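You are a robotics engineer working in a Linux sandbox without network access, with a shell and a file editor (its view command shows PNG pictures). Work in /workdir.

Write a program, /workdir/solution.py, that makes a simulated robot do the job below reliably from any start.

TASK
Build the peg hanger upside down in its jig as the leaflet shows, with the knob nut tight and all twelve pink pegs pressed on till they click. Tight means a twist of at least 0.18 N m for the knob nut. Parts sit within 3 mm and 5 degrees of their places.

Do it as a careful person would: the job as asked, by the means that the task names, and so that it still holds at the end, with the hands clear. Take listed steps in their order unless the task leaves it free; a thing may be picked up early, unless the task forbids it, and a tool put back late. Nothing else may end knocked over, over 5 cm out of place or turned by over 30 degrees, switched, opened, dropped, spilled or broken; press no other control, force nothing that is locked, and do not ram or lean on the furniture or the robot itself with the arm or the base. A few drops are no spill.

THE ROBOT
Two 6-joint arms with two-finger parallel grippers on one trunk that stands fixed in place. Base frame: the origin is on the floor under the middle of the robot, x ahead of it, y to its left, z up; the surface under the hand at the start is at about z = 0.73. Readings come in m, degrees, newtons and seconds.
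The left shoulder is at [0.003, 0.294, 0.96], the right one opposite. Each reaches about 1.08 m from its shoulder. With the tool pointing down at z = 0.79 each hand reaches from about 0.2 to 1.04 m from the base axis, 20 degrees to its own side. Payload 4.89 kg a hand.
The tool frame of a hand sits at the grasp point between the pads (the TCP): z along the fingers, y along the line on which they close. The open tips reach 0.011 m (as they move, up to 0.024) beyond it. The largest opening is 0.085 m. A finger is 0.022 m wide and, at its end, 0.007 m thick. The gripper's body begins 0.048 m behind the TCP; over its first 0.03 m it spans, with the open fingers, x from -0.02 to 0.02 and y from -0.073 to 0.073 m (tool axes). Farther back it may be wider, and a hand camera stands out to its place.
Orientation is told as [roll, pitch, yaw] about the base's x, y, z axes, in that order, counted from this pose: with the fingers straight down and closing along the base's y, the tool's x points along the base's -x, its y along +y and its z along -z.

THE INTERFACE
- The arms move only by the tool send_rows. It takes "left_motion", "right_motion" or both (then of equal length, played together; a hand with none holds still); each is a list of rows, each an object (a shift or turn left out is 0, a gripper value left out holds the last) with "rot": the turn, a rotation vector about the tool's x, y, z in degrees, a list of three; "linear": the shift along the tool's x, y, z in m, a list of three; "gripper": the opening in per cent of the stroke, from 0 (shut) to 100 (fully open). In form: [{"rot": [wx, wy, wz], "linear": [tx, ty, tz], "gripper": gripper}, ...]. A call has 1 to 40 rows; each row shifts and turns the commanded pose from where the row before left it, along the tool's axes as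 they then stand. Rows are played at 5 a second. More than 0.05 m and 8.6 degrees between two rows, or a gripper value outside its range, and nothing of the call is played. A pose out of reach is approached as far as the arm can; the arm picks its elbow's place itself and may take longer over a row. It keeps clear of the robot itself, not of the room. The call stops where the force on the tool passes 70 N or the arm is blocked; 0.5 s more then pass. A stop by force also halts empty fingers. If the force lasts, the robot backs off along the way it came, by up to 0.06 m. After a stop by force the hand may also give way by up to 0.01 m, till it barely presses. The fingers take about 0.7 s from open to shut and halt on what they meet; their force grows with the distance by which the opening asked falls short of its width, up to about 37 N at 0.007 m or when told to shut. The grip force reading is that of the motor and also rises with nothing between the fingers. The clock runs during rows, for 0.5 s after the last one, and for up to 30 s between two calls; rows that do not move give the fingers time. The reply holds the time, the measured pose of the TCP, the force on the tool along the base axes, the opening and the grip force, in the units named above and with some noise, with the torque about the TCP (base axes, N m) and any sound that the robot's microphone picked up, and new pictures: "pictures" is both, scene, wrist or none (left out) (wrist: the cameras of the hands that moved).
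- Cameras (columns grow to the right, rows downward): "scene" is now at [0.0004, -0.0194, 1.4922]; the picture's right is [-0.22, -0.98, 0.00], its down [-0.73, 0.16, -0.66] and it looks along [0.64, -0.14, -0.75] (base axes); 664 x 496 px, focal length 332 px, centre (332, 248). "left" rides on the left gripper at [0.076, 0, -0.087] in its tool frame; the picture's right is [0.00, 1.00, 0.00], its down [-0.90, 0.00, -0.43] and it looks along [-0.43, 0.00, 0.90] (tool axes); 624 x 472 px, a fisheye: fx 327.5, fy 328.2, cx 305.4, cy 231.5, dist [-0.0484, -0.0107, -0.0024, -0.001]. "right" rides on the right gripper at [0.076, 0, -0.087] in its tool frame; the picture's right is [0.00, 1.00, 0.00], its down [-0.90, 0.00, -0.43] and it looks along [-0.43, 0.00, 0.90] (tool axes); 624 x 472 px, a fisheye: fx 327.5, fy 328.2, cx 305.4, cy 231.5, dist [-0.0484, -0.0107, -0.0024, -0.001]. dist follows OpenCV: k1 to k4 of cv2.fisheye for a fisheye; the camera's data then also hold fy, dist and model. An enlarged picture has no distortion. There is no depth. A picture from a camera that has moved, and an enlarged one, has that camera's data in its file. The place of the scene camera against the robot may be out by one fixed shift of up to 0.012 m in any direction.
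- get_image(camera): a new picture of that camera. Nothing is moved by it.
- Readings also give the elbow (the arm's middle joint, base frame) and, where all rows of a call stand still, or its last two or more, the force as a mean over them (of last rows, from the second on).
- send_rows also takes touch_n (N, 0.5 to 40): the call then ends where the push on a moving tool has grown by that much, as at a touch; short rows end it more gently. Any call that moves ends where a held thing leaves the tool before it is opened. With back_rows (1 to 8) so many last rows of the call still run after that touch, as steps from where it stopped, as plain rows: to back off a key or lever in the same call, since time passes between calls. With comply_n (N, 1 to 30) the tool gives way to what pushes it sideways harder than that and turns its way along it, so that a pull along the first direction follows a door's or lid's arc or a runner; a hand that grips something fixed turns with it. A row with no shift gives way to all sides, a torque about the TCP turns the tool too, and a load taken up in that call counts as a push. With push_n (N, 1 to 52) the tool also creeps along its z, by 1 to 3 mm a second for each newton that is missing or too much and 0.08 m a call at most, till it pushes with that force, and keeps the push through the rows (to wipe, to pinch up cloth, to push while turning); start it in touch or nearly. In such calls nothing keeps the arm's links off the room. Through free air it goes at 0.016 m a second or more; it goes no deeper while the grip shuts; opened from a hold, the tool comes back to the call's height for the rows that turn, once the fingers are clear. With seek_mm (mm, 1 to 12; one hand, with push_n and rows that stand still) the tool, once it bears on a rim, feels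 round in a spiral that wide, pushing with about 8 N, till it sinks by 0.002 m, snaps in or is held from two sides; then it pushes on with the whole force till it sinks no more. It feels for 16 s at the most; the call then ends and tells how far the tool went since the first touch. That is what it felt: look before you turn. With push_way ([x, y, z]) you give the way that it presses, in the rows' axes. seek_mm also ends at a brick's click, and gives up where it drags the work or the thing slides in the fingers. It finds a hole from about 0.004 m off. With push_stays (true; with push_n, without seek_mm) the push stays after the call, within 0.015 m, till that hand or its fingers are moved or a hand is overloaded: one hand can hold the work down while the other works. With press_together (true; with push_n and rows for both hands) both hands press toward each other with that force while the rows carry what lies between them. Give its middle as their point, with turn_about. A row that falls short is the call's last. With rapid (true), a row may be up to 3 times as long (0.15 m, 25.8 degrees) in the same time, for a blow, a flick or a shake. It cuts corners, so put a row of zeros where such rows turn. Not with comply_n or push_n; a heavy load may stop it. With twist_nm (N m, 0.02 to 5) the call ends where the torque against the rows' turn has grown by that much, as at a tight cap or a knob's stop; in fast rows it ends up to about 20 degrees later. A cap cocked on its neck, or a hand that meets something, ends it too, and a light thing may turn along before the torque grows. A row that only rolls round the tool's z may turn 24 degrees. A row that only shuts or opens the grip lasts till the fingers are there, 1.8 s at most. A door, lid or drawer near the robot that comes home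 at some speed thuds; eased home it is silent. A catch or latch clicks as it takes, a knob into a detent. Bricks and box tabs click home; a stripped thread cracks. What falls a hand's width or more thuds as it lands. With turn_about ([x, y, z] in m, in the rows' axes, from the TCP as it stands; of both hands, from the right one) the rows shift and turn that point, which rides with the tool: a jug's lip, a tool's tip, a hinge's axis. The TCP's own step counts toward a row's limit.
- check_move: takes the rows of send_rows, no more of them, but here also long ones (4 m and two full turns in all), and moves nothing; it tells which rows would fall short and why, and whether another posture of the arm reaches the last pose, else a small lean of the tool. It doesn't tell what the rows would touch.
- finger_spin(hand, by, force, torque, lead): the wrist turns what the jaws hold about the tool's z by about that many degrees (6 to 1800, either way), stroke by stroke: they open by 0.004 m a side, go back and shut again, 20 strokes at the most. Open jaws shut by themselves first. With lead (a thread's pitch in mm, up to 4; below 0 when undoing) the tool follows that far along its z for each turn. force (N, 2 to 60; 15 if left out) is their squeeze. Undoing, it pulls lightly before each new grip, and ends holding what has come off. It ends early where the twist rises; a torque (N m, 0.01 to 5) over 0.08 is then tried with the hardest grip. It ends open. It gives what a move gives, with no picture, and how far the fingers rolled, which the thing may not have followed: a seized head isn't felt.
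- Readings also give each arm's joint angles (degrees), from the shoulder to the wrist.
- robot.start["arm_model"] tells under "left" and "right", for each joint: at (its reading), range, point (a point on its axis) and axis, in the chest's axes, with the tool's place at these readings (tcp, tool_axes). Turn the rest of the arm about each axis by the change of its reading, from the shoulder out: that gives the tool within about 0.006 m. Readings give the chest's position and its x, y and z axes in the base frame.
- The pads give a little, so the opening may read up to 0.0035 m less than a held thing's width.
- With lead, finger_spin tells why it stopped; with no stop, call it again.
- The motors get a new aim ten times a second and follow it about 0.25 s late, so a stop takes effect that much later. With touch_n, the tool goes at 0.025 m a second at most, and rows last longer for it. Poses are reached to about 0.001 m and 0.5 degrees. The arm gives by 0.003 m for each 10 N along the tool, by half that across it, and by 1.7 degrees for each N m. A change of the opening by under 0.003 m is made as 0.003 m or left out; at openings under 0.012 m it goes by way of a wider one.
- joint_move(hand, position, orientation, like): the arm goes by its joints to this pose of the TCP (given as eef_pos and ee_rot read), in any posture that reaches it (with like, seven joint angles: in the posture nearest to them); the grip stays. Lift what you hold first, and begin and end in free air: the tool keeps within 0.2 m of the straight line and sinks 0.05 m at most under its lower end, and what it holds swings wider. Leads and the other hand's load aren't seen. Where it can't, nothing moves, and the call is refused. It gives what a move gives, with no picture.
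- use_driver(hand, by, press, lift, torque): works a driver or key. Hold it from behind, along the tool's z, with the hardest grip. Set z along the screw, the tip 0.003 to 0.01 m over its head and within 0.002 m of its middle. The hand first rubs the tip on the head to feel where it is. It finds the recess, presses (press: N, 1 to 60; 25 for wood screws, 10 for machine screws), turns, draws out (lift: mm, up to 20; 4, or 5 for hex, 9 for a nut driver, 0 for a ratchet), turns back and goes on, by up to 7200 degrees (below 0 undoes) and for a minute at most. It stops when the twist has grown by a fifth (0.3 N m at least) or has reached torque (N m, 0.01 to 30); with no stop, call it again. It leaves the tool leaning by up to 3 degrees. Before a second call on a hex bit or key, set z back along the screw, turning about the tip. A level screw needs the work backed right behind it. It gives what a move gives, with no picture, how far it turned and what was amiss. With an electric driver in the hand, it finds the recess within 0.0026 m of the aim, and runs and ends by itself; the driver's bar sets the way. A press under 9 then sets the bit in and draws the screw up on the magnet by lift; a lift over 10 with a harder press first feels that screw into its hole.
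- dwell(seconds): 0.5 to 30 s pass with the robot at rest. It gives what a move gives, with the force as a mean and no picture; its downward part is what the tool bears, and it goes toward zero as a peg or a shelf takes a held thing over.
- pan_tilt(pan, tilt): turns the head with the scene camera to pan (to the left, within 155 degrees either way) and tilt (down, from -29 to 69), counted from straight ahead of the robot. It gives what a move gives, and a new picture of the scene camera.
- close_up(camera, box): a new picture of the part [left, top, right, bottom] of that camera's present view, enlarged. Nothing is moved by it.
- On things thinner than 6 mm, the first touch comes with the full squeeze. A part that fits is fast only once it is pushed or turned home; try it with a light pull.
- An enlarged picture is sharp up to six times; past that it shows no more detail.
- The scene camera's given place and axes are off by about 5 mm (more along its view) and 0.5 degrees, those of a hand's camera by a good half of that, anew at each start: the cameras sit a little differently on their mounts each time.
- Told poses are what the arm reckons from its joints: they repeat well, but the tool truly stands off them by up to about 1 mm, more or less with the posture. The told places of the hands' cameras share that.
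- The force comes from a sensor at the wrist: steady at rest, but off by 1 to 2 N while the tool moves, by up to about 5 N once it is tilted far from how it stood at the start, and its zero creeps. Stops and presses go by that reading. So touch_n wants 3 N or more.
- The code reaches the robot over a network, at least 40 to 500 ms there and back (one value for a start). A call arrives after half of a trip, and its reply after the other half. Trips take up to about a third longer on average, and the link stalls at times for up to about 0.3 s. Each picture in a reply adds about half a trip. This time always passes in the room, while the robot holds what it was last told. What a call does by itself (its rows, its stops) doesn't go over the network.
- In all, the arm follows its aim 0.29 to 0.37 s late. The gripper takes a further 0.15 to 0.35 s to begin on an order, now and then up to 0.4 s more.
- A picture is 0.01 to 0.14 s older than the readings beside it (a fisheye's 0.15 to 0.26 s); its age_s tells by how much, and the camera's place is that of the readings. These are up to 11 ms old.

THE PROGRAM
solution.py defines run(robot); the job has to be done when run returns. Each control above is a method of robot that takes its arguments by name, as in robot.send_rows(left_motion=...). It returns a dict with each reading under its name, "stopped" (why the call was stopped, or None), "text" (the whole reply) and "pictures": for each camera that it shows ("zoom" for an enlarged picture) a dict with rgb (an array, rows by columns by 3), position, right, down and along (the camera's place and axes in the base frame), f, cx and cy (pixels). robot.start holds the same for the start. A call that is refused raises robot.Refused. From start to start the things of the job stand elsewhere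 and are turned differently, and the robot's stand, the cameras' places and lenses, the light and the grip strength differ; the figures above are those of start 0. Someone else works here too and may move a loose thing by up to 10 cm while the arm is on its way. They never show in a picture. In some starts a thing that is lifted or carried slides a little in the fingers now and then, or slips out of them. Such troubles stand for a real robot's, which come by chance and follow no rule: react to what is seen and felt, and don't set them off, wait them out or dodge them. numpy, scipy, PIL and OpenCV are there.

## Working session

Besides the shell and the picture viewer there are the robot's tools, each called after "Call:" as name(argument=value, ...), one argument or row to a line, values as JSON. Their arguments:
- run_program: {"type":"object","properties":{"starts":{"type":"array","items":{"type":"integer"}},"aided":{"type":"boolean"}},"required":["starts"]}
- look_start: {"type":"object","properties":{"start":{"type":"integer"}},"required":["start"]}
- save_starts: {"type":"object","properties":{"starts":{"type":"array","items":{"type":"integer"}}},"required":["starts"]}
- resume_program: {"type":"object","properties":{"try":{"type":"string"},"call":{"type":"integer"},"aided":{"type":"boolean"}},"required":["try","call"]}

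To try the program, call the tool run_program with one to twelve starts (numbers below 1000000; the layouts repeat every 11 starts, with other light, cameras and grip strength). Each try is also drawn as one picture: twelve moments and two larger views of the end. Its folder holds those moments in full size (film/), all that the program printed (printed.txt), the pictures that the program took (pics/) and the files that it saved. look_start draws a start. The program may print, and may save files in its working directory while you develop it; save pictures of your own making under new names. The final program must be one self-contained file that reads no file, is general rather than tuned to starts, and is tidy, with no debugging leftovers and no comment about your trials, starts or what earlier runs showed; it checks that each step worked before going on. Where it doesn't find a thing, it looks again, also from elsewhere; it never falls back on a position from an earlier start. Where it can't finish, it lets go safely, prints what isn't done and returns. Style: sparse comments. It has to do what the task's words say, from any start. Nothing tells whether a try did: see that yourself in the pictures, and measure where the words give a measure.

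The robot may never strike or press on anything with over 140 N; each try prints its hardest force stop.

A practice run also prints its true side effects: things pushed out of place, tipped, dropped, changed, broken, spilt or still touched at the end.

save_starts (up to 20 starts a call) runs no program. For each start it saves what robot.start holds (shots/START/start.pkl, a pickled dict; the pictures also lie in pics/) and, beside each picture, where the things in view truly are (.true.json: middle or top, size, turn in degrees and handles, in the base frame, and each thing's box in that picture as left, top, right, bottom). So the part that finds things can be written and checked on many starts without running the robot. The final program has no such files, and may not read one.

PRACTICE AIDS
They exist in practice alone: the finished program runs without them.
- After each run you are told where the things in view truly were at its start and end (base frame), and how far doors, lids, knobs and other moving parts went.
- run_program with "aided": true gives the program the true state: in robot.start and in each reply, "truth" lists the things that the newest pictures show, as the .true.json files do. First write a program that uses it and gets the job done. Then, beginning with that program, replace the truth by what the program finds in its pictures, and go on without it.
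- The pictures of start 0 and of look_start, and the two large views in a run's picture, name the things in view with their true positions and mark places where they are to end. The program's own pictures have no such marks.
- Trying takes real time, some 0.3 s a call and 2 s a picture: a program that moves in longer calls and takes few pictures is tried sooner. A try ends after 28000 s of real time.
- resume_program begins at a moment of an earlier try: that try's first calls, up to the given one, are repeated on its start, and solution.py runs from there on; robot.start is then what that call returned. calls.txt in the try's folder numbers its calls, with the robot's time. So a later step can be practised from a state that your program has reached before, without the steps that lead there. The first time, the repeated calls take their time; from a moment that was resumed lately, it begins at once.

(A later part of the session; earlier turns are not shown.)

```bash
cd /workdir && cat dev/z_dev.py; sed -n 1,520p solution.py
```

```text
# ---- development only ----
import pickle, time, io, traceback, functools, builtins
np.set_printoptions(precision=2, suppress=True, linewidth=200); import warnings; warnings.simplefilter("ignore")
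_LOG = open('log.txt', 'w', buffering=1)
_S = dict(n=0, depth=0, t=0.0, views=0, robot=None, truth=None)
_STD = ('time', 'left_eef', 'left_ee_rot', 'left_contact', 'left_torque', 'left_width', 'left_gripper', 'left_joint', 'left_elbow', 'right_eef', 'right_ee_rot', 'right_contact', 'right_torque', 'right_width', 'right_gripper', 'right_joint', 'right_elbow', 'chest', 'head pan', 'left joints allow', 'right joints allow', 'left_mean', 'right_mean', 'stops so far')
def _log(*a): builtins.print('  ' * _S['depth'] + ' '.join(str(x) for x in a), file=_LOG)
def print(*a):
    builtins.print('[%d %.0fs]' % (_S['n'], _S['t']), *a); _log('PRINT', *a)
def _show(T): return '%s%s' % (np.round(T[:3, 3] * 1000, 1), np.round(Rotation.from_matrix(T[:3, :3]).as_euler('xyz', degrees=True), 1))
def _fmt(x):
    if isinstance(x, np.ndarray):
        return _show(x) if x.shape == (4, 4) else str(np.round(x * 1000, 1)) if x.shape == (3,) else 'arr%s' % (x.shape,)
    if isinstance(x, Hand): return x.name
    if isinstance(x, Shape): return getattr(x, 'name', 'shape')
    if isinstance(x, Thing): return '<%s %s>' % (_fmt(x.shape), _show(x.pose))
    if isinstance(x, View): return 'v%d' % getattr(x, 'id', -1)
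    if isinstance(x, Grasp): return 'Grasp(%s %s tool %s lean %.0f open %s aside %s -> %s %s)' % (x.hand.name, _fmt(x.part), _show(x.pose @ DOWN), lean_of(x.pose), x.opening, _fmt(((x.exit or x.entry[::-1])[-1] - x.pose)[:3, 3]) if x.entry else None, 'seat' if x.seat else 'spot', _fmt(x.target))
    if isinstance(x, (list, tuple)): return '[%s]' % ', '.join(_fmt(y) for y in x) if len(x) <= 3 else '[%d]' % len(x)
    if isinstance(x, float): return '%.4g' % x
    return str(x)
class _Logged:
    def __init__(s, robot): s.r = robot; s.start = robot.start; s.Refused = robot.Refused
    def __getattr__(s, name):
        def f(**k):
            r = getattr(s.r, name)(**k); _S['n'] += 1
            if r.get('truth') and r.get('pictures'): _S['truth'] = r['truth']
            if 'left_eef_pos' in r:
                _S['t'] = r['time']
                h = k.get('hand', 'left' if 'left_motion' in k else 'right')
                _log('#%d' % _S['n'], h[0], len(k.get(h + '_motion', [])) or name, {a: (np.round(b, 2).tolist() if a == 'push_way' else b) for a, b in k.items() if 'motion' not in a} or '', 't', r['time'], r[h + '_eef_pos'], r[h + '_ee_rot'], 'F', r.get(h + '_mean force', r[h + '_contact_force']), 'T', r[h + '_torque'], 'w', r[h + '_width'], r[h + '_gripper_force'], 'STOP' if r['stopped'] else '', [l for l in r['text'].split('\n') if not l.startswith(_STD)] or '', {a: r[a] for a in r if a in ('heard', 'fingers rolled')} or '')
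            else: _log('#%d' % _S['n'], name, k if name != 'check_move' else r['text'])
            return r
        return f
_SHAPES = {k: v for k, v in globals().items() if isinstance(v, Shape)}
class _P(pickle.Pickler):
    def persistent_id(s, o):
        if isinstance(o, _Logged): return 'robot'
        if isinstance(o, np.ndarray) and o.dtype == np.uint8 and o.ndim == 3: return o.shape
        if isinstance(o, Shape):
            for k, v in _SHAPES.items():
                if v is o: return k
        if isinstance(o, type) and globals().get(o.__name__) is o and o.__module__ == Shape.__module__: return 'class ' + o.__name__
class _U(pickle.Unpickler):
    def persistent_load(s, k): return np.zeros(k, np.uint8) if isinstance(k, tuple) else _S['robot'] if k == 'robot' else globals()[k.replace('class ', '')]
def _dump(o, name):
    with open(name, 'wb') as f: _P(f).dump(o)
_vinit = View.__init__
def _view(s, picture, pose=None, blockers=()):
    _vinit(s, picture, pose, blockers)
    job = _S.get('job')
    if pose is not None and job and any(picture is h.lens for h in job.hands): return
    s.id = _S['n']
    d = {k: v for k, v in picture.items() if k != 'rgb'}
    cv2.imwrite('v%03d.png' % s.id, picture['rgb'][..., ::-1], [cv2.IMWRITE_PNG_COMPRESSION, 1])
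    hands = [h for h in (job.hands if job else []) if blockers and np.allclose(h.pose, blockers[0].pose)]
    _dump(dict(picture=d, pose=s.pose, tool=hands[0].pose if hands else None, width=hands[0].width if hands else None, truth=_S['truth']), 'v%03d.pkl' % s.id)
View.__init__ = _view
def _true(kind, pose):
    c = apply(pose, kind.centre)
    near = [t for t in _S['truth'] or [] if kind.name in t['name'] and norm(c - t['centre']) < 0.02]
    return ''.join(' TRUE err %s tilt %s/%.1f' % (np.round((c - t['centre']) * 1000, 1), t['tilt'], tilt(pose)) for t in near)
def _trace(owner, name, quiet=False):
    f = owner[name] if isinstance(owner, dict) else getattr(owner, name)
    @functools.wraps(f)
    def g(*a, **k):
        shown = a if isinstance(owner, dict) else a[1:]
        head = '%s(%s)' % (name, ', '.join(_fmt(x) for x in shown[:3]))
        if name in _CHECKPOINTS: _dump(a[0], 'job%03d.pkl' % _S['n'])
        if not quiet: _log(head)
        if name == 'inspect_load': before = a[1].load.pose
        _S['depth'] += 1; t0 = time.process_time()
        try: r = f(*a, **k)
        except Exception as e:
            _S['depth'] -= 1; _log('!', name, repr(e)); raise
        _S['depth'] -= 1
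        if quiet or r is not None: _log(head if quiet else name, '=>', _fmt(r), '(%.1fs)' % (time.process_time() - t0))
        if name in ('survey', 'prepare'):
            for p in a[0].loose: _log('   loose', _fmt(p))
        if name == 'inspect_load': _log('   load', _fmt(a[1].load), 'moved', _show(inv(before) @ a[1].load.pose), _true(a[1].load.shape, a[1].pose @ a[1].load.pose))
        if name == 'examine' and r is not None: _log('   off', _show(inv(a[2].target) @ r), _true(a[2].shape, r))
        return r
    if isinstance(owner, dict): owner[name] = g
    else: setattr(owner, name, g)
_CHECKPOINTS = ('fit_part', 'tighten', 'recover', 'audit', 'finish')
_SKIP = 'make_room confirm crowded note_failure parking things lay_out screens from_hub hands_for reaches clear level_of within_reach missing grasps find_access way_out pinches rim_grasps placings moves seat_targets spot_targets build likeliest admit circle find_way witnesses stock hemmed_in touches drags on_bench'.split()
for _c in (Bench, Job):
    for _n, _f in list(vars(_c).items()):
        if callable(_f) and not _n.startswith('_') and _n not in _SKIP: _trace(_c, _n, _n in ('plan',))
for _n in ('best_fit', 'solve_mount', 'bench_end'): _trace(globals(), _n, True)
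_jinit = Bench.__init__
def _job(s, robot): _jinit(s, robot); _S['job'] = s
Bench.__init__ = _job
_run = run
def run(robot):
    _S['robot'] = _Logged(robot)
    try: _main(_S['robot'])
    except Exception: traceback.print_exc(file=_LOG); builtins.print(traceback.format_exc())
    print('end, cpu %.0f' % time.process_time())
def _resume(path, n):
    job = _S['job'] = _U(open(path, 'rb')).load(); _S['n'] = n
    job.border = getattr(job, 'border', 0.41)
    if len(job.bounds) == 4: job.bounds.insert(2, Thing(BACKDROP, job.frame))
    job.bounds[1].pose = job.frame @ shift(0, job.border, 0)
    for p in job.loose: job.make_room(p)
    return job
def _main(robot): _run(robot)
def _go_on(path, n, recover=False, upto=9):
    job = _resume('/workdir/runs/%s/job%03d.pkl' % (path, n), n); S = job.seats
    try:
        for k, (seats, earlier) in enumerate(((S[:6], ()), (S[6:7], ()), (S[7:8], ()), (S[8:14], ()), (S[14:], S[8:14]))):
            if k > upto: break
            if k == 3 and not job.tight:
                S[7].offset = shift(0, 0, 0.029); persist(job.tighten, S[7])
            if all(s.filled for s in seats): continue
            if recover: job.recover(seats); recover = False
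            job.fill(seats, earlier)
    except (Stuck, Setback) as e: print('NOT FINISHED', e)
    job.stand_clear()
def _limit(n):
    f = Job.fit_part; count = [0]
    def g(self, seats):
        count[0] += 1
        if count[0] > n: raise Stuck('dev limit')
        return f(self, seats)
    Job.fit_part = g
Hand.failures = []
def _setstate(s, d):
    s.__dict__.update({k: v for k, v in d.items() if k != 'pose'})
    if 'pose' in d: s.pose = d['pose']
Thing.__setstate__ = _setstate
Solid.__setstate__ = lambda s, d: s.__dict__.update(d, extent=extent_of(d['corners']))
"""Builds the peg hanger in its jig: six arms, the cover, the knob nut, the inner pegs, the outer pegs."""
from collections import Counter
from contextlib import suppress
from functools import cached_property, lru_cache
from itertools import islice, product
from time import process_time

import cv2
import numpy as np
from scipy import ndimage
from scipy.optimize import least_squares
from scipy.spatial import ConvexHull
from scipy.spatial.transform import Rotation

MM = 0.001
X, Y, Z = np.eye(3)
DOWN = np.diag([-1.0, 1.0, -1.0, 1.0])


class Setback(Exception):
    """A step did not work; it may be tried again."""


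class Stuck(Exception):
    """The job cannot be finished."""


# Poses are 4 x 4 matrices, lengths metres, angles degrees.

def shift(x, y=None, z=None):
    T = np.eye(4)
    T[:3, 3] = x if y is None else (x, y, z)
    return T


def turn(axis, degrees=1.0):
    T = np.eye(4)
    T[:3, :3] = cv2.Rodrigues(np.radians(np.asarray(axis, float) * degrees))[0]
    return T


def pivoted(place, axis, degrees):
    return shift(place) @ turn(axis, degrees) @ shift(-place)


def raised(T, height):
    return shift(0, 0, height) @ T


def inv(T):
    return np.linalg.inv(T)


def apply(T, points):
    return np.asfortranarray(np.asarray(points, float) @ T[:3, :3].T) + T[:3, 3]


def norm(v):
    return np.linalg.norm(v, axis=-1)


def unit(v):
    return v / np.maximum(norm(v), 1e-12)[..., None]


def cross(a, b):
    return a[..., [1, 2, 0]] * b[..., [2, 0, 1]] - a[..., [2, 0, 1]] * b[..., [1, 2, 0]]


def rotvec(T):
    return Rotation.from_matrix(T[:3, :3]).as_rotvec(degrees=True)


def alike(A, B, distance, angle):
    return norm((A - B)[:3, 3]) < distance and norm(rotvec(inv(A) @ B)) < angle


def wrap(angle, period=360.0):
    return (angle + period / 2) % period - period / 2


def bearing(v):
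    return np.degrees(np.arctan2(v[1], v[0]))


def heading(angle):
    return turn(Z, angle)[:3, 0]


def angle_between(a, b):
    return np.degrees(np.arccos(np.clip(unit(a) @ unit(b), -1, 1)))


def swing(a, b):
    """The rotation vector of the least turn from direction a to direction b."""
    return unit(cross(a, b)) * angle_between(a, b)


def tilt(T):
    return np.degrees(np.arctan2(np.hypot(T[0, 2], T[1, 2]), T[2, 2]))


def upright(place, yaw=0.0):
    return shift(place) @ turn(Z, yaw)


def tool_pose(place, yaw=0.0, lean=(0, 0, 0)):
    return shift(place) @ turn(lean) @ turn(Z, yaw) @ DOWN


def lean_and_yaw(T):
    lean = swing(-Z, T[:3, 2])
    return lean, bearing(-(turn(-lean) @ T)[:, 0])


# Shapes are given in millimetres.

def extent_of(points, margin=0.0):
    return list(zip((points.min(0) - margin).tolist(), (points.max(0) + margin).tolist()))


def overlap(first, second):
    return all(a < d and c < b for (a, b), (c, d) in zip(first, second))


class Solid:
    """The convex hull of some points."""

    def __init__(self, points):
        self.hull = ConvexHull(np.asarray(points, float) * MM)
        self.corners = self.hull.points[self.hull.vertices]
        self.planes = np.unique(self.hull.equations.round(7), axis=0)
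        self.extent = extent_of(self.corners)
        self.low, self.high = np.transpose(self.extent)

    def heights(self, points):
        return points @ self.planes[:, :3].T + self.planes[:, 3]

    def touches(self, points, margin):
        near = points[((points > self.low - margin) & (points < self.high + margin)).all(1)]
        return len(near) > 0 and (self.heights(near) < margin).all(1).any()

    def hides(self, points, eye, margin, start=0.0):
        here, there = self.heights(points) - margin, self.heights(eye) - margin
        crossing = here / (here - there + 1e-15)
        enter = np.where(there < here, crossing, start).max(1, initial=start)
        return (enter < np.where(there >= here, crossing, 1).min(1, initial=1)) & (there > 0).any()

    def skin(self, spacing):
        points = [self.corners]
        for a, b, c in self.hull.points[self.hull.simplices]:
            count = int(1.5 * max(norm(a - b), norm(b - c), norm(c - a)) / spacing) + 1
            i, j = np.triu_indices(count + 1)
            points.append(a + (np.outer(j - i, b - a) + np.outer(i, c - a)) / count)
        points = np.vstack(points)
        return points[np.unique(np.round(points / spacing), axis=0, return_index=True)[1]]

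    def edges(self):
        """Samples of the edges: point, direction and the normals of the two faces."""
        normals = self.hull.equations[:, :3]
        for i, neighbours in enumerate(self.hull.neighbors):
            for j in neighbours[(neighbours > i) & (normals[neighbours] @ normals[i] < 0.9999)]:
                a, b = self.hull.points[np.intersect1d(self.hull.simplices[i], self.hull.simplices[j])]
                count = max(1, round(norm(b - a) / (1.5 * MM)))
                for s in (np.arange(count) + 0.5) / count:
                    yield a + s * (b - a), unit(b - a), normals[i], normals[j]


def lathe(*profile, x=0, y=0, sides=24):
    return Solid([heading(360 * k / sides) * radius + (x, y, z) for radius, z in profile for k in range(sides)])


def loft(*profile):
    return Solid([corner for x, y, z in profile for corner in product((-x, x), (-y, y), [z])])


def box(xs, ys, zs):
    return Solid(list(product(xs, ys, zs)))


def rim(radius, x, z, normal):
    return [((heading(a) * radius + (x, 0, z)) * MM, heading(a + 90), normal, normal) for a in range(0, 360, 12)]


class Shape:
    def __init__(self, *solids, rims=(), colour=None):
        self.solids, self.rims, self.colour = solids, rims, colour
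        self.corners = np.vstack([solid.corners for solid in solids])
        self.centre = (self.corners.min(0) + self.corners.max(0)) / 2
        self.radius = norm(self.corners - self.centre).max()

    @cached_property
    def skin(self):
        return np.vstack([solid.skin(np.clip(norm(solid.high - solid.low) / 9, 5 * MM, 10 * MM))
                          for solid in self.solids])

    @cached_property
    def edges(self):
        return np.array([edge for solid in self.solids for edge in solid.edges()] + list(self.rims)).swapaxes(0, 1)

    def seen_edges(self, eye):
        """Points of the edges seen from the eye, their outward normals, and which lie on the outline."""
        points, along, first, second = self.edges
        facing = [((eye - points) * normal).sum(1) > 0 for normal in (first, second)]
        flatness = (first * second).sum(1)
        outline = facing[0] != facing[1]
        seen = np.flatnonzero(outline | (facing[0] & ((flatness < 0.6) | (flatness == 1))))
        for solid in self.solids:
            seen = seen[~solid.hides(points[seen], eye, -0.05 * MM)]
< truncated lines 344-367 >
...s, self.topples = [np.eye(4), *map(turn, rests)], list(map(turn, topples))


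ARM = Kind('arm', loft((63.8, 6.8, 0), (65, 8, 1.2), (65, 8, 10.8), (63.8, 6.8, 12)),
           *(lathe((2.5, 12), (2.5, 16.5), (1.5, 18), x=x, sides=12) for x in (3, 53)),
           rims=rim(3.4, -57, 12, Z) + rim(3.4, -57, 0, -Z), colour='blue',
           holds=[((x, 0, 5), Y, 16, abs(x) / 2) for x in (0, -18, 18, -36, 36, -54, 54)]
           + [((x, y, 6), Z, 12, abs(x) / 2) for x in (-15, 22, -40) for y in (-7.7, 7.7)]
           + [((-15, 0, 6), unit(Y + side * Z), 18, 40) for side in (1, -1)],
           depth=4, rests=[90 * X, -90 * X, 132 * X, -132 * X], topples=[40 * X, -40 * X], period=360, entry=11)
COVER = Kind('cover', lathe((46, 0), (46, 3.5), sides=72), lathe((16, 3.5), (16, 17), sides=36),
             rims=rim(4.5, 0, 17, Z) + rim(4.5, 0, 0, -Z), colour='white',
             holds=[(10 * Z, heading(way), 31, 0) for way in range(0, 180, 15)],
             depth=5, rests=[180 * X], topples=[38 * X], period=0, entry=29, ledge=5.5)
NUT = Kind('knob nut', lathe((16.8, 4), (16.8, 16), sides=6), lathe((11, 0), (11, 4)),
           rims=rim(4.2, 0, 16, Z) + rim(4.2, 0, 0, -Z), colour='blue',
           holds=[(z * Z, heading(way), 33.5, z) for way in range(0, 180, 30) for z in (7, 12)],
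           depth=5, rests=[90 * X, 90 * Y, 180 * X], period=60, entry=4.5)
PEG = Kind('peg', loft((8, 6, 9.5), (8, 6, 28), (7.6, 6, 36), (6.3, 6, 48), (5, 6, 55), (2.9, 6, 62)),
           lathe((7, 0), (7, 7), (4.5, 11)), colour='pink',
           rims=rim(2.8, 0, 0, -Z) + [(np.array([0, y, 62]) * MM, Y, Z, Z) for y in range(-4, 5)],
           holds=[(36 * Z, Y, 12, 0), (48 * Z, Y, 12, 10), (24 * Z, X, 16, 25), (34 * Z, X, 16, 30),
                  (20 * Z, Y, 12, 40), (60 * Z, Y, 12, 50), (6 * Z, Y, 14, 50), (8 * Z, X, 16, 50), (60 * Z, X, 13, 50)]
           + [(31 * Z + 7 * side, Z, 62, 50 + 20 * norm(side)) for side in (0 * X, X, -X, Y, -Y)],
           depth=18, rests=[90 * X, 90 * Y], period=180, entry=6)
PEG_PINCHES = [(z * MM * Z, way, width * MM, abs(z - 31))
               for z in range(3, 64, 6) for way, width in ((X, 15), (Y, 12))]
HUB = Shape(Solid([heading(a) * 48.5 + z * Z for a in range(30, 360, 60) for z in (0, -0.05)]), colour='white')

JIG_HEIGHT, JIG_RADIUS, WORK_REACH = 0.08, 0.156, 0.48
DISC = Shape(lathe((156, -11), (156, 0), sides=48))
FITTINGS = Shape(lathe((44, 0), (44, 7), (31, 11), sides=12), lathe((4, 0), (4, 41), sides=8))
GUIDES = Shape(box((108, 120), (8.5, 14), (0, 10)), box((108, 120), (-14, -8.5), (0, 10)))
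LEGS = Shape(*(lathe((12, 0), (12, 70), x=x, y=y, sides=8) for x, y, _ in (128 * heading(a) for a in (60, 180, 300))))
STUD = Shape(lathe((2.5, 0), (2.5, 6), sides=8))
TOP = Shape(box((-300, 700), (-1500, 1500), (-100, 0)))
WALL = Shape(box((-1000, 700), (-200, 0), (-100, 1500)))
NEIGHBOUR = Shape(Solid([(x, y, z) for y, z in ((0, 0), (70, 110), (500, 110), (500, 0)) for x in (-300, 500)]))
BACKDROP = Shape(box((430, 700), (-1500, 1500), (0, 1500)),
                 Solid([(x, y, z) for x, z in ((150, 0), (280, 290), (430, 290), (430, 0)) for y in (480, 1000)]))
LEAFLET = Shape(Solid([(x, y, z) for x, z in ((0, 4), (143, 273), (144, 273), (1, 4)) for y in (-210, 210)]),
                colour='white')
EASEL = Shape(Solid([(x, y, z) for x, z in ((-8, 0), (125, 282), (200, 282), (200, 0)) for y in (-218, 218)]))


def tip_reach(opening):
    return np.sqrt(0.0575 ** 2 - (opening / 2 - 0.0055) ** 2) - 0.033


def gripper(opening):
    return gripper_shape(round(opening / MM))


@lru_cache(None)
def gripper_shape(millimetres):
    half, tip = millimetres / 2, tip_reach(millimetres * MM) / MM
    pad = [(x, y, z) for x, z in ((8.5, 0), (11, -2.5), (11, -37.5)) for y in (0, 7.5)]
    back = [(7.5, 7, -5), (7.5, 13, -6), (14, 31, -49), (14, 27, -56), (14, 2, -50), (11, 1, -38)]
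    links = [(20, half + 3, tip - 42), (20, half + 13, tip - 42), (14, half + 31, tip - 50),
             (14, 63 + half / 5, -62 - half / 2), (20, 38, -90), (20, 8, -78)]
    finger = [np.add(pad, (0, half, tip)), np.add(back, (0, half, tip)), np.array(links)]
    return Shape(*(Solid(np.vstack([piece * (1, side, 1), piece * (-1, side, 1)]))
                   for piece in finger for side in (1, -1)),
                 loft((16, 14, -48), (21, 42, -80), (21, 42, -100)), lathe((39, -87), (42, -200), sides=12),
                 Solid([(x, y, z) for x, z in ((60, -94), (90, -80), (104, -108), (30, -145), (30, -115))
                        for y in (-22, 22)]),
                 box((-57, -28), (-21, 21), (-125, -73)))


class Thing:
    def __init__(self, shape, pose):
        self.shape, self.pose = shape, pose

    @property
    def pose(self):
        return self._pose

    @pose.setter
    def pose(self, pose):
        self._pose, self.centre = pose, apply(pose, self.shape.centre)
        self.extent = extent_of(apply(pose, self.shape.corners))

    @property
    def skin(self):
        return apply(self.pose, self.shape.skin)

    @property
    def length(self):
        """The level direction in which the thing is longest."""
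        return np.append(np.linalg.svd((self.skin - self.centre)[:, :2], full_matrices=False)[2][0], 0)

    def local(self, points):
        return np.asfortranarray((points - self.pose[:3, 3]) @ self.pose[:3, :3])

    def touches(self, points, margin):
        local = self.local(points)
        extent = extent_of(local, margin)
        return any(overlap(solid.extent, extent) and solid.touches(local, margin) for solid in self.shape.solids)


def collides(points, things, margin):
    extent = extent_of(points, margin)
    return any(overlap(thing.extent, extent) and thing.touches(points, margin) for thing in things)


def hidden(points, eye, things, margin=0.7 * MM):
    result, rays = np.zeros(len(points), bool), unit(points - eye)
    for thing in things:
        near = norm(cross(rays, thing.centre - eye)) < thing.shape.radius + margin
        for solid in thing.shape.solids if near.any() else ():
            result[near] |= solid.hides(thing.local(points[near]), thing.local(eye), margin, start=0.015)
    return result


# Seeing

TINTS = {'blue': (-1, 0, 1), 'pink': (1, -2, 1), 'white': (0, 0, 1)}


class View:
    """A picture, the pose of its camera (x right, y down, z along) and the gripper that shows in it."""

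    def __init__(self, picture, pose=None, blockers=()):
        self.rgb, self.blockers = picture['rgb'], list(blockers)
        self.size = np.array(self.rgb.shape[1::-1])
        self.focal = np.array([picture['f'], picture.get('fy', picture['f'])])
        self.centre = np.array([picture['cx'], picture['cy']]) - 0.5
        self.dist = picture.get('dist')
        if pose is None:
            pose = shift(picture['position'])
            axes = np.array([picture['right'], picture['down'], picture['along']]).T
            pose[:3, :3] = Rotation.from_matrix(axes).as_matrix()
        self.pose, self.eye = pose, pose[:3, 3]

    @cached_property
    def levels(self):
        return np.log(cv2.GaussianBlur(self.rgb.astype(np.float32), (0, 0), 0.8) + 12)

    def bend(self, theta):
        return np.polyval([*self.dist[::-1], 1.0], theta ** 2)

    def project(self, points):
        c = (points - self.eye) @ self.pose[:3, :3]
        if self.dist is None:
            scale = 1 / np.maximum(c[..., 2], 1e-3)
        else:
            r = np.maximum(norm(c[..., :2]), 1e-9)
            theta = np.minimum(np.arctan2(r, c[..., 2]), 1.4)
            scale = theta * self.bend(theta) / r
        return c[..., :2] * scale[..., None] * self.focal + self.centre

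    def on_level(self, pixels, z):
        xy = (pixels - self.centre) / self.focal
        if self.dist is not None:
            theta = r = np.maximum(norm(xy), 1e-9)
            for _ in range(10):
                theta = np.minimum(r / self.bend(theta), 1.4)
            xy = xy * (np.tan(theta) / r)[..., None]
        rays = np.c_[xy, np.ones(len(xy))] @ self.pose[:3, :3].T
        return self.eye + rays * (z - self.eye[2]) / np.minimum(rays[:, 2:], -1e-3)

    def sample(self, grid):
        """Logarithmic colours at a two-dimensional array of points."""
        return cv2.remap(self.levels, self.project(grid).astype(np.float32), None, cv2.INTER_LINEAR,
                         borderMode=cv2.BORDER_REPLICATE)

    def tolerance(self, points):
        return 0.35 * MM + 0.7 * norm(points.mean(0) - self.eye) / self.focal[0]

    def frames(self, points):
        pixels = self.project(points)
        return (((pixels > 2) & (pixels < self.size - 3)).all(-1)
                & (angle_between(points - self.eye, self.pose[:3, 2]) < 57))

    def shows(self, points, things=()):
        return self.frames(points) & ~hidden(points, self.eye, [*self.blockers, *things])


def edges_in(view, shape, pose, things):
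    points, normals, outline = shape.seen_edges(apply(inv(pose), view.eye))
    points, normals = apply(pose, points), normals @ pose[:3, :3].T
    keep = view.shows(points, things)
    return points[keep], normals[keep], outline[keep]


def edge_offsets(view, points, normals, reach, tint=None):
    """How far along each normal the picture has an edge (with a tint: where that ends), and how clear it is."""
    if not len(points):
        return np.zeros(0), np.zeros(0)
    pixel = norm(points.mean(0) - view.eye) / view.focal[0]
    reach = max(reach, 1.5 * pixel)
    steps, blur = np.linspace(-1.5, 1.5, 61), max(reach / 8, 0.5 * pixel)
    slope = ndimage.gaussian_filter1d(view.sample(points[:, None] + normals[:, None] * steps[:, None] * reach),
                                      blur / reach * 20, axis=1, order=1, mode='nearest')
    response = norm(slope) if tint is None else np.maximum(-slope @ tint, 0)
    response *= 2.5 * np.hypot(blur, 1.2 * pixel) / reach * 20
    peaks = response * (response == ndimage.maximum_filter1d(response, 3, axis=1))
    best = np.clip((np.sqrt(peaks) * np.maximum(1 - 0.6 * steps ** 2, 0)).argmax(1), 1, 59)
    before, peak, after = (response[np.arange(len(best)), best + k] for k in (-1, 0, 1))
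    fraction = np.clip((after - before) / (2 * (2 * peak - before - after) + 1e-9), -0.5, 0.5)
    return (steps[best] + fraction / 20) * reach, np.clip((peak - 0.06) / 0.3, 0, 1) * (best > 1)


def fit(shape, pose, views, slack, reach, things=(), axes=np.eye(4), pivot=None):
    """Moves a shape onto its edges in the views; slack is its play in mm and degrees on those axes."""
    basis = np.kron(np.eye(2), axes[:3, :3]) * np.r_[np.multiply(slack[:3], MM), np.radians(slack[3:])]
    total = np.zeros(6)
    stages = [(r * MM, TINTS[shape.colour]) for r in (20, 14, 10, 7, 7, 5, 4, 3, 2) if r * MM <= reach]
    for span, tint in stages + [(r * MM, None) for r in (1.5, 1.2, 0.8, 0.6)]:
        rows, offsets, weights = [], [], []
        centre = apply(pose, shape.centre if pivot is None else pivot)
        for view in views:
            points, normals, outline = edges_in(view, shape, pose, things)
            if tint:
                points, normals = points[outline], normals[outline]
            offset, weight = edge_offsets(view, points, normals, span, tint)
            rows.append(np.c_[normals, cross(points - centre, normals)] @ basis)
            offsets.append(offset)
            weights.append(weight)
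        rows, offsets, weights = np.vstack(rows), np.concatenate(offsets), np.concatenate(weights)
        step = np.zeros(6)
        for scale in span * np.array([1, 0.5, 0.3, 0.3]):
            trust = 0.2 * weights / (scale ** 2 + (offsets - rows @ step) ** 2)
            step = np.linalg.solve((rows.T * trust) @ rows + np.eye(6), (rows.T * trust) @ offsets - total)
        total, move = total + step, basis @ step
        pose = shift(centre + move[:3]) @ turn(np.degrees(move[3:])) @ shift(-centre) @ pose
    return pose


def edge_support(shape, pose, views, things=()):
    """The share of the shape's edges that the views bear out; the worst direction of edge counts most."""
    borne, expected = np.zeros(12), np.full(12, 1.0)
    for view in views:
        points, normals, _ = edges_in(view, shape, pose, things)
        if len(points):
            tolerance = view.tolerance(points)
            offsets, weights = edge_offsets(view, points, normals, 1.5 * tolerance)
            support = np.sqrt(weights) * np.exp(-0.5 * (offsets / tolerance) ** 2)
            directions = np.radians(bearing((normals @ view.pose[:3, :2]).T))
            shares = np.cos(directions - np.arange(12)[:, None] * np.pi / 12) ** 2
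            order = np.argsort(shares @ support / (shares.sum(1) + 1))
            borne, expected = borne + shares[order] @ support, expected + shares[order].sum(1)
    return float(np.sqrt(borne[0] / expected[0] * borne.sum() / expected.sum()))


def agreement(shape, pose, views, things=()):
    """From 0 to 1: how well the views show the shape at that pose, by its edges and its colour."""
    coloured = [0.0] * 2
    for view in views:
        points, normals, outline = edges_in(view, shape, pose, things)
        if outline.any():
            across = np.array([[-1], [1]]) * (1.5 * MM + view.tolerance(points))
            tints = view.sample(points[outline, None] + normals[outline, None] * across) @ TINTS[shape.colour]
            coloured.extend(np.clip((tints[:, 0] - tints[:, 1]) / 0.3, -1, 1))
    return float(np.sqrt(edge_support(shape, pose, views, things) * max(np.mean(coloured), 0)))


def best_fit(shape, guesses, views, slack, reach, things=(), judge=agreement, **options):
    poses = [fit(shape, guess, views, slack, reach, things, **options) for guess in guesses]
    return max(((judge(shape, pose, views, things), pose) for pose in poses), key=lambda pair: pair[0])


def grid(xs, ys, z):
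    return np.stack([*np.meshgrid(xs, ys, indexing='ij'), np.full((len(xs), len(ys)), z)], -1)


def peaks(score, size, least):
    found = np.argwhere((score == ndimage.maximum_filter(score, size)) & (score > least))
    return sorted(map(tuple, found), key=lambda cell: -score[cell])


def jig_places(view, level):
    """Places of a pale hub in a round wooden board, the likeliest first."""
    cell = 3 * MM
    points = grid(np.arange(0.1, 1.1, cell), np.arange(-0.8, 0.8, cell), level)
    levels = view.sample(points)
    radius = norm(grid(np.arange(-60, 61), np.arange(-60, 61), 0)) * cell

    def band(image, inner, outer):
        ring = (radius >= inner) & (radius < outer)
        return cv2.filter2D(image, -1, ring / ring.sum())

    pale, warm = levels[..., 2], levels[..., 0] - levels[..., 2]
    board = band(pale, 0.06, 0.14)
    mottle = np.sqrt(np.abs(band(pale ** 2, 0.06, 0.14) - board ** 2))
    score = np.minimum(band(pale, 0, 0.04) - board, 4 * (band(warm, 0.06, 0.15) - band(warm, 0.16, 0.18))) - mottle
    whole = ndimage.minimum_filter(view.frames(points), 61, mode='constant')
    return [points[at] for at in peaks(score * whole, 41, 0.1)[:3]]
```

```bash
cd /workdir && cat src/[a-f]_*.py | cmp - solution.py && echo final-build && tail -30 solution.py
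```

```text
final-build
        empty = Counter(seat.shape.name for seat in self.seats if not (seat.filled and seat.accepts(seat.pose)))
        steps = [f'fit {count} x {name}' for name, count in empty.items()] + ['tighten the knob nut'] * (not self.tight)
        return (', '.join(steps) or 'check the pegs') if self.seats else 'everything'

    def stand_clear(self):
        if self.busy:
            self.let_go(self.busy)
            self.park(self.busy)


def persist(step, *arguments):
    for _ in range(2):
        try:
            return step(*arguments)
        except Setback as setback:
            print(f'Trying again: {setback}.')
    return step(*arguments)


def run(robot):
    job = Job(robot)
    try:
        job.build()
        print('The hanger is built.')
    except (Stuck, Setback) as trouble:
        print(f'Not finished: {trouble}. Left to do: {job.left_to_do()}.')
    try:
        persist(job.stand_clear)
    except (Stuck, Setback) as trouble:
        print(f'The hands are not clear: {trouble}.')
```

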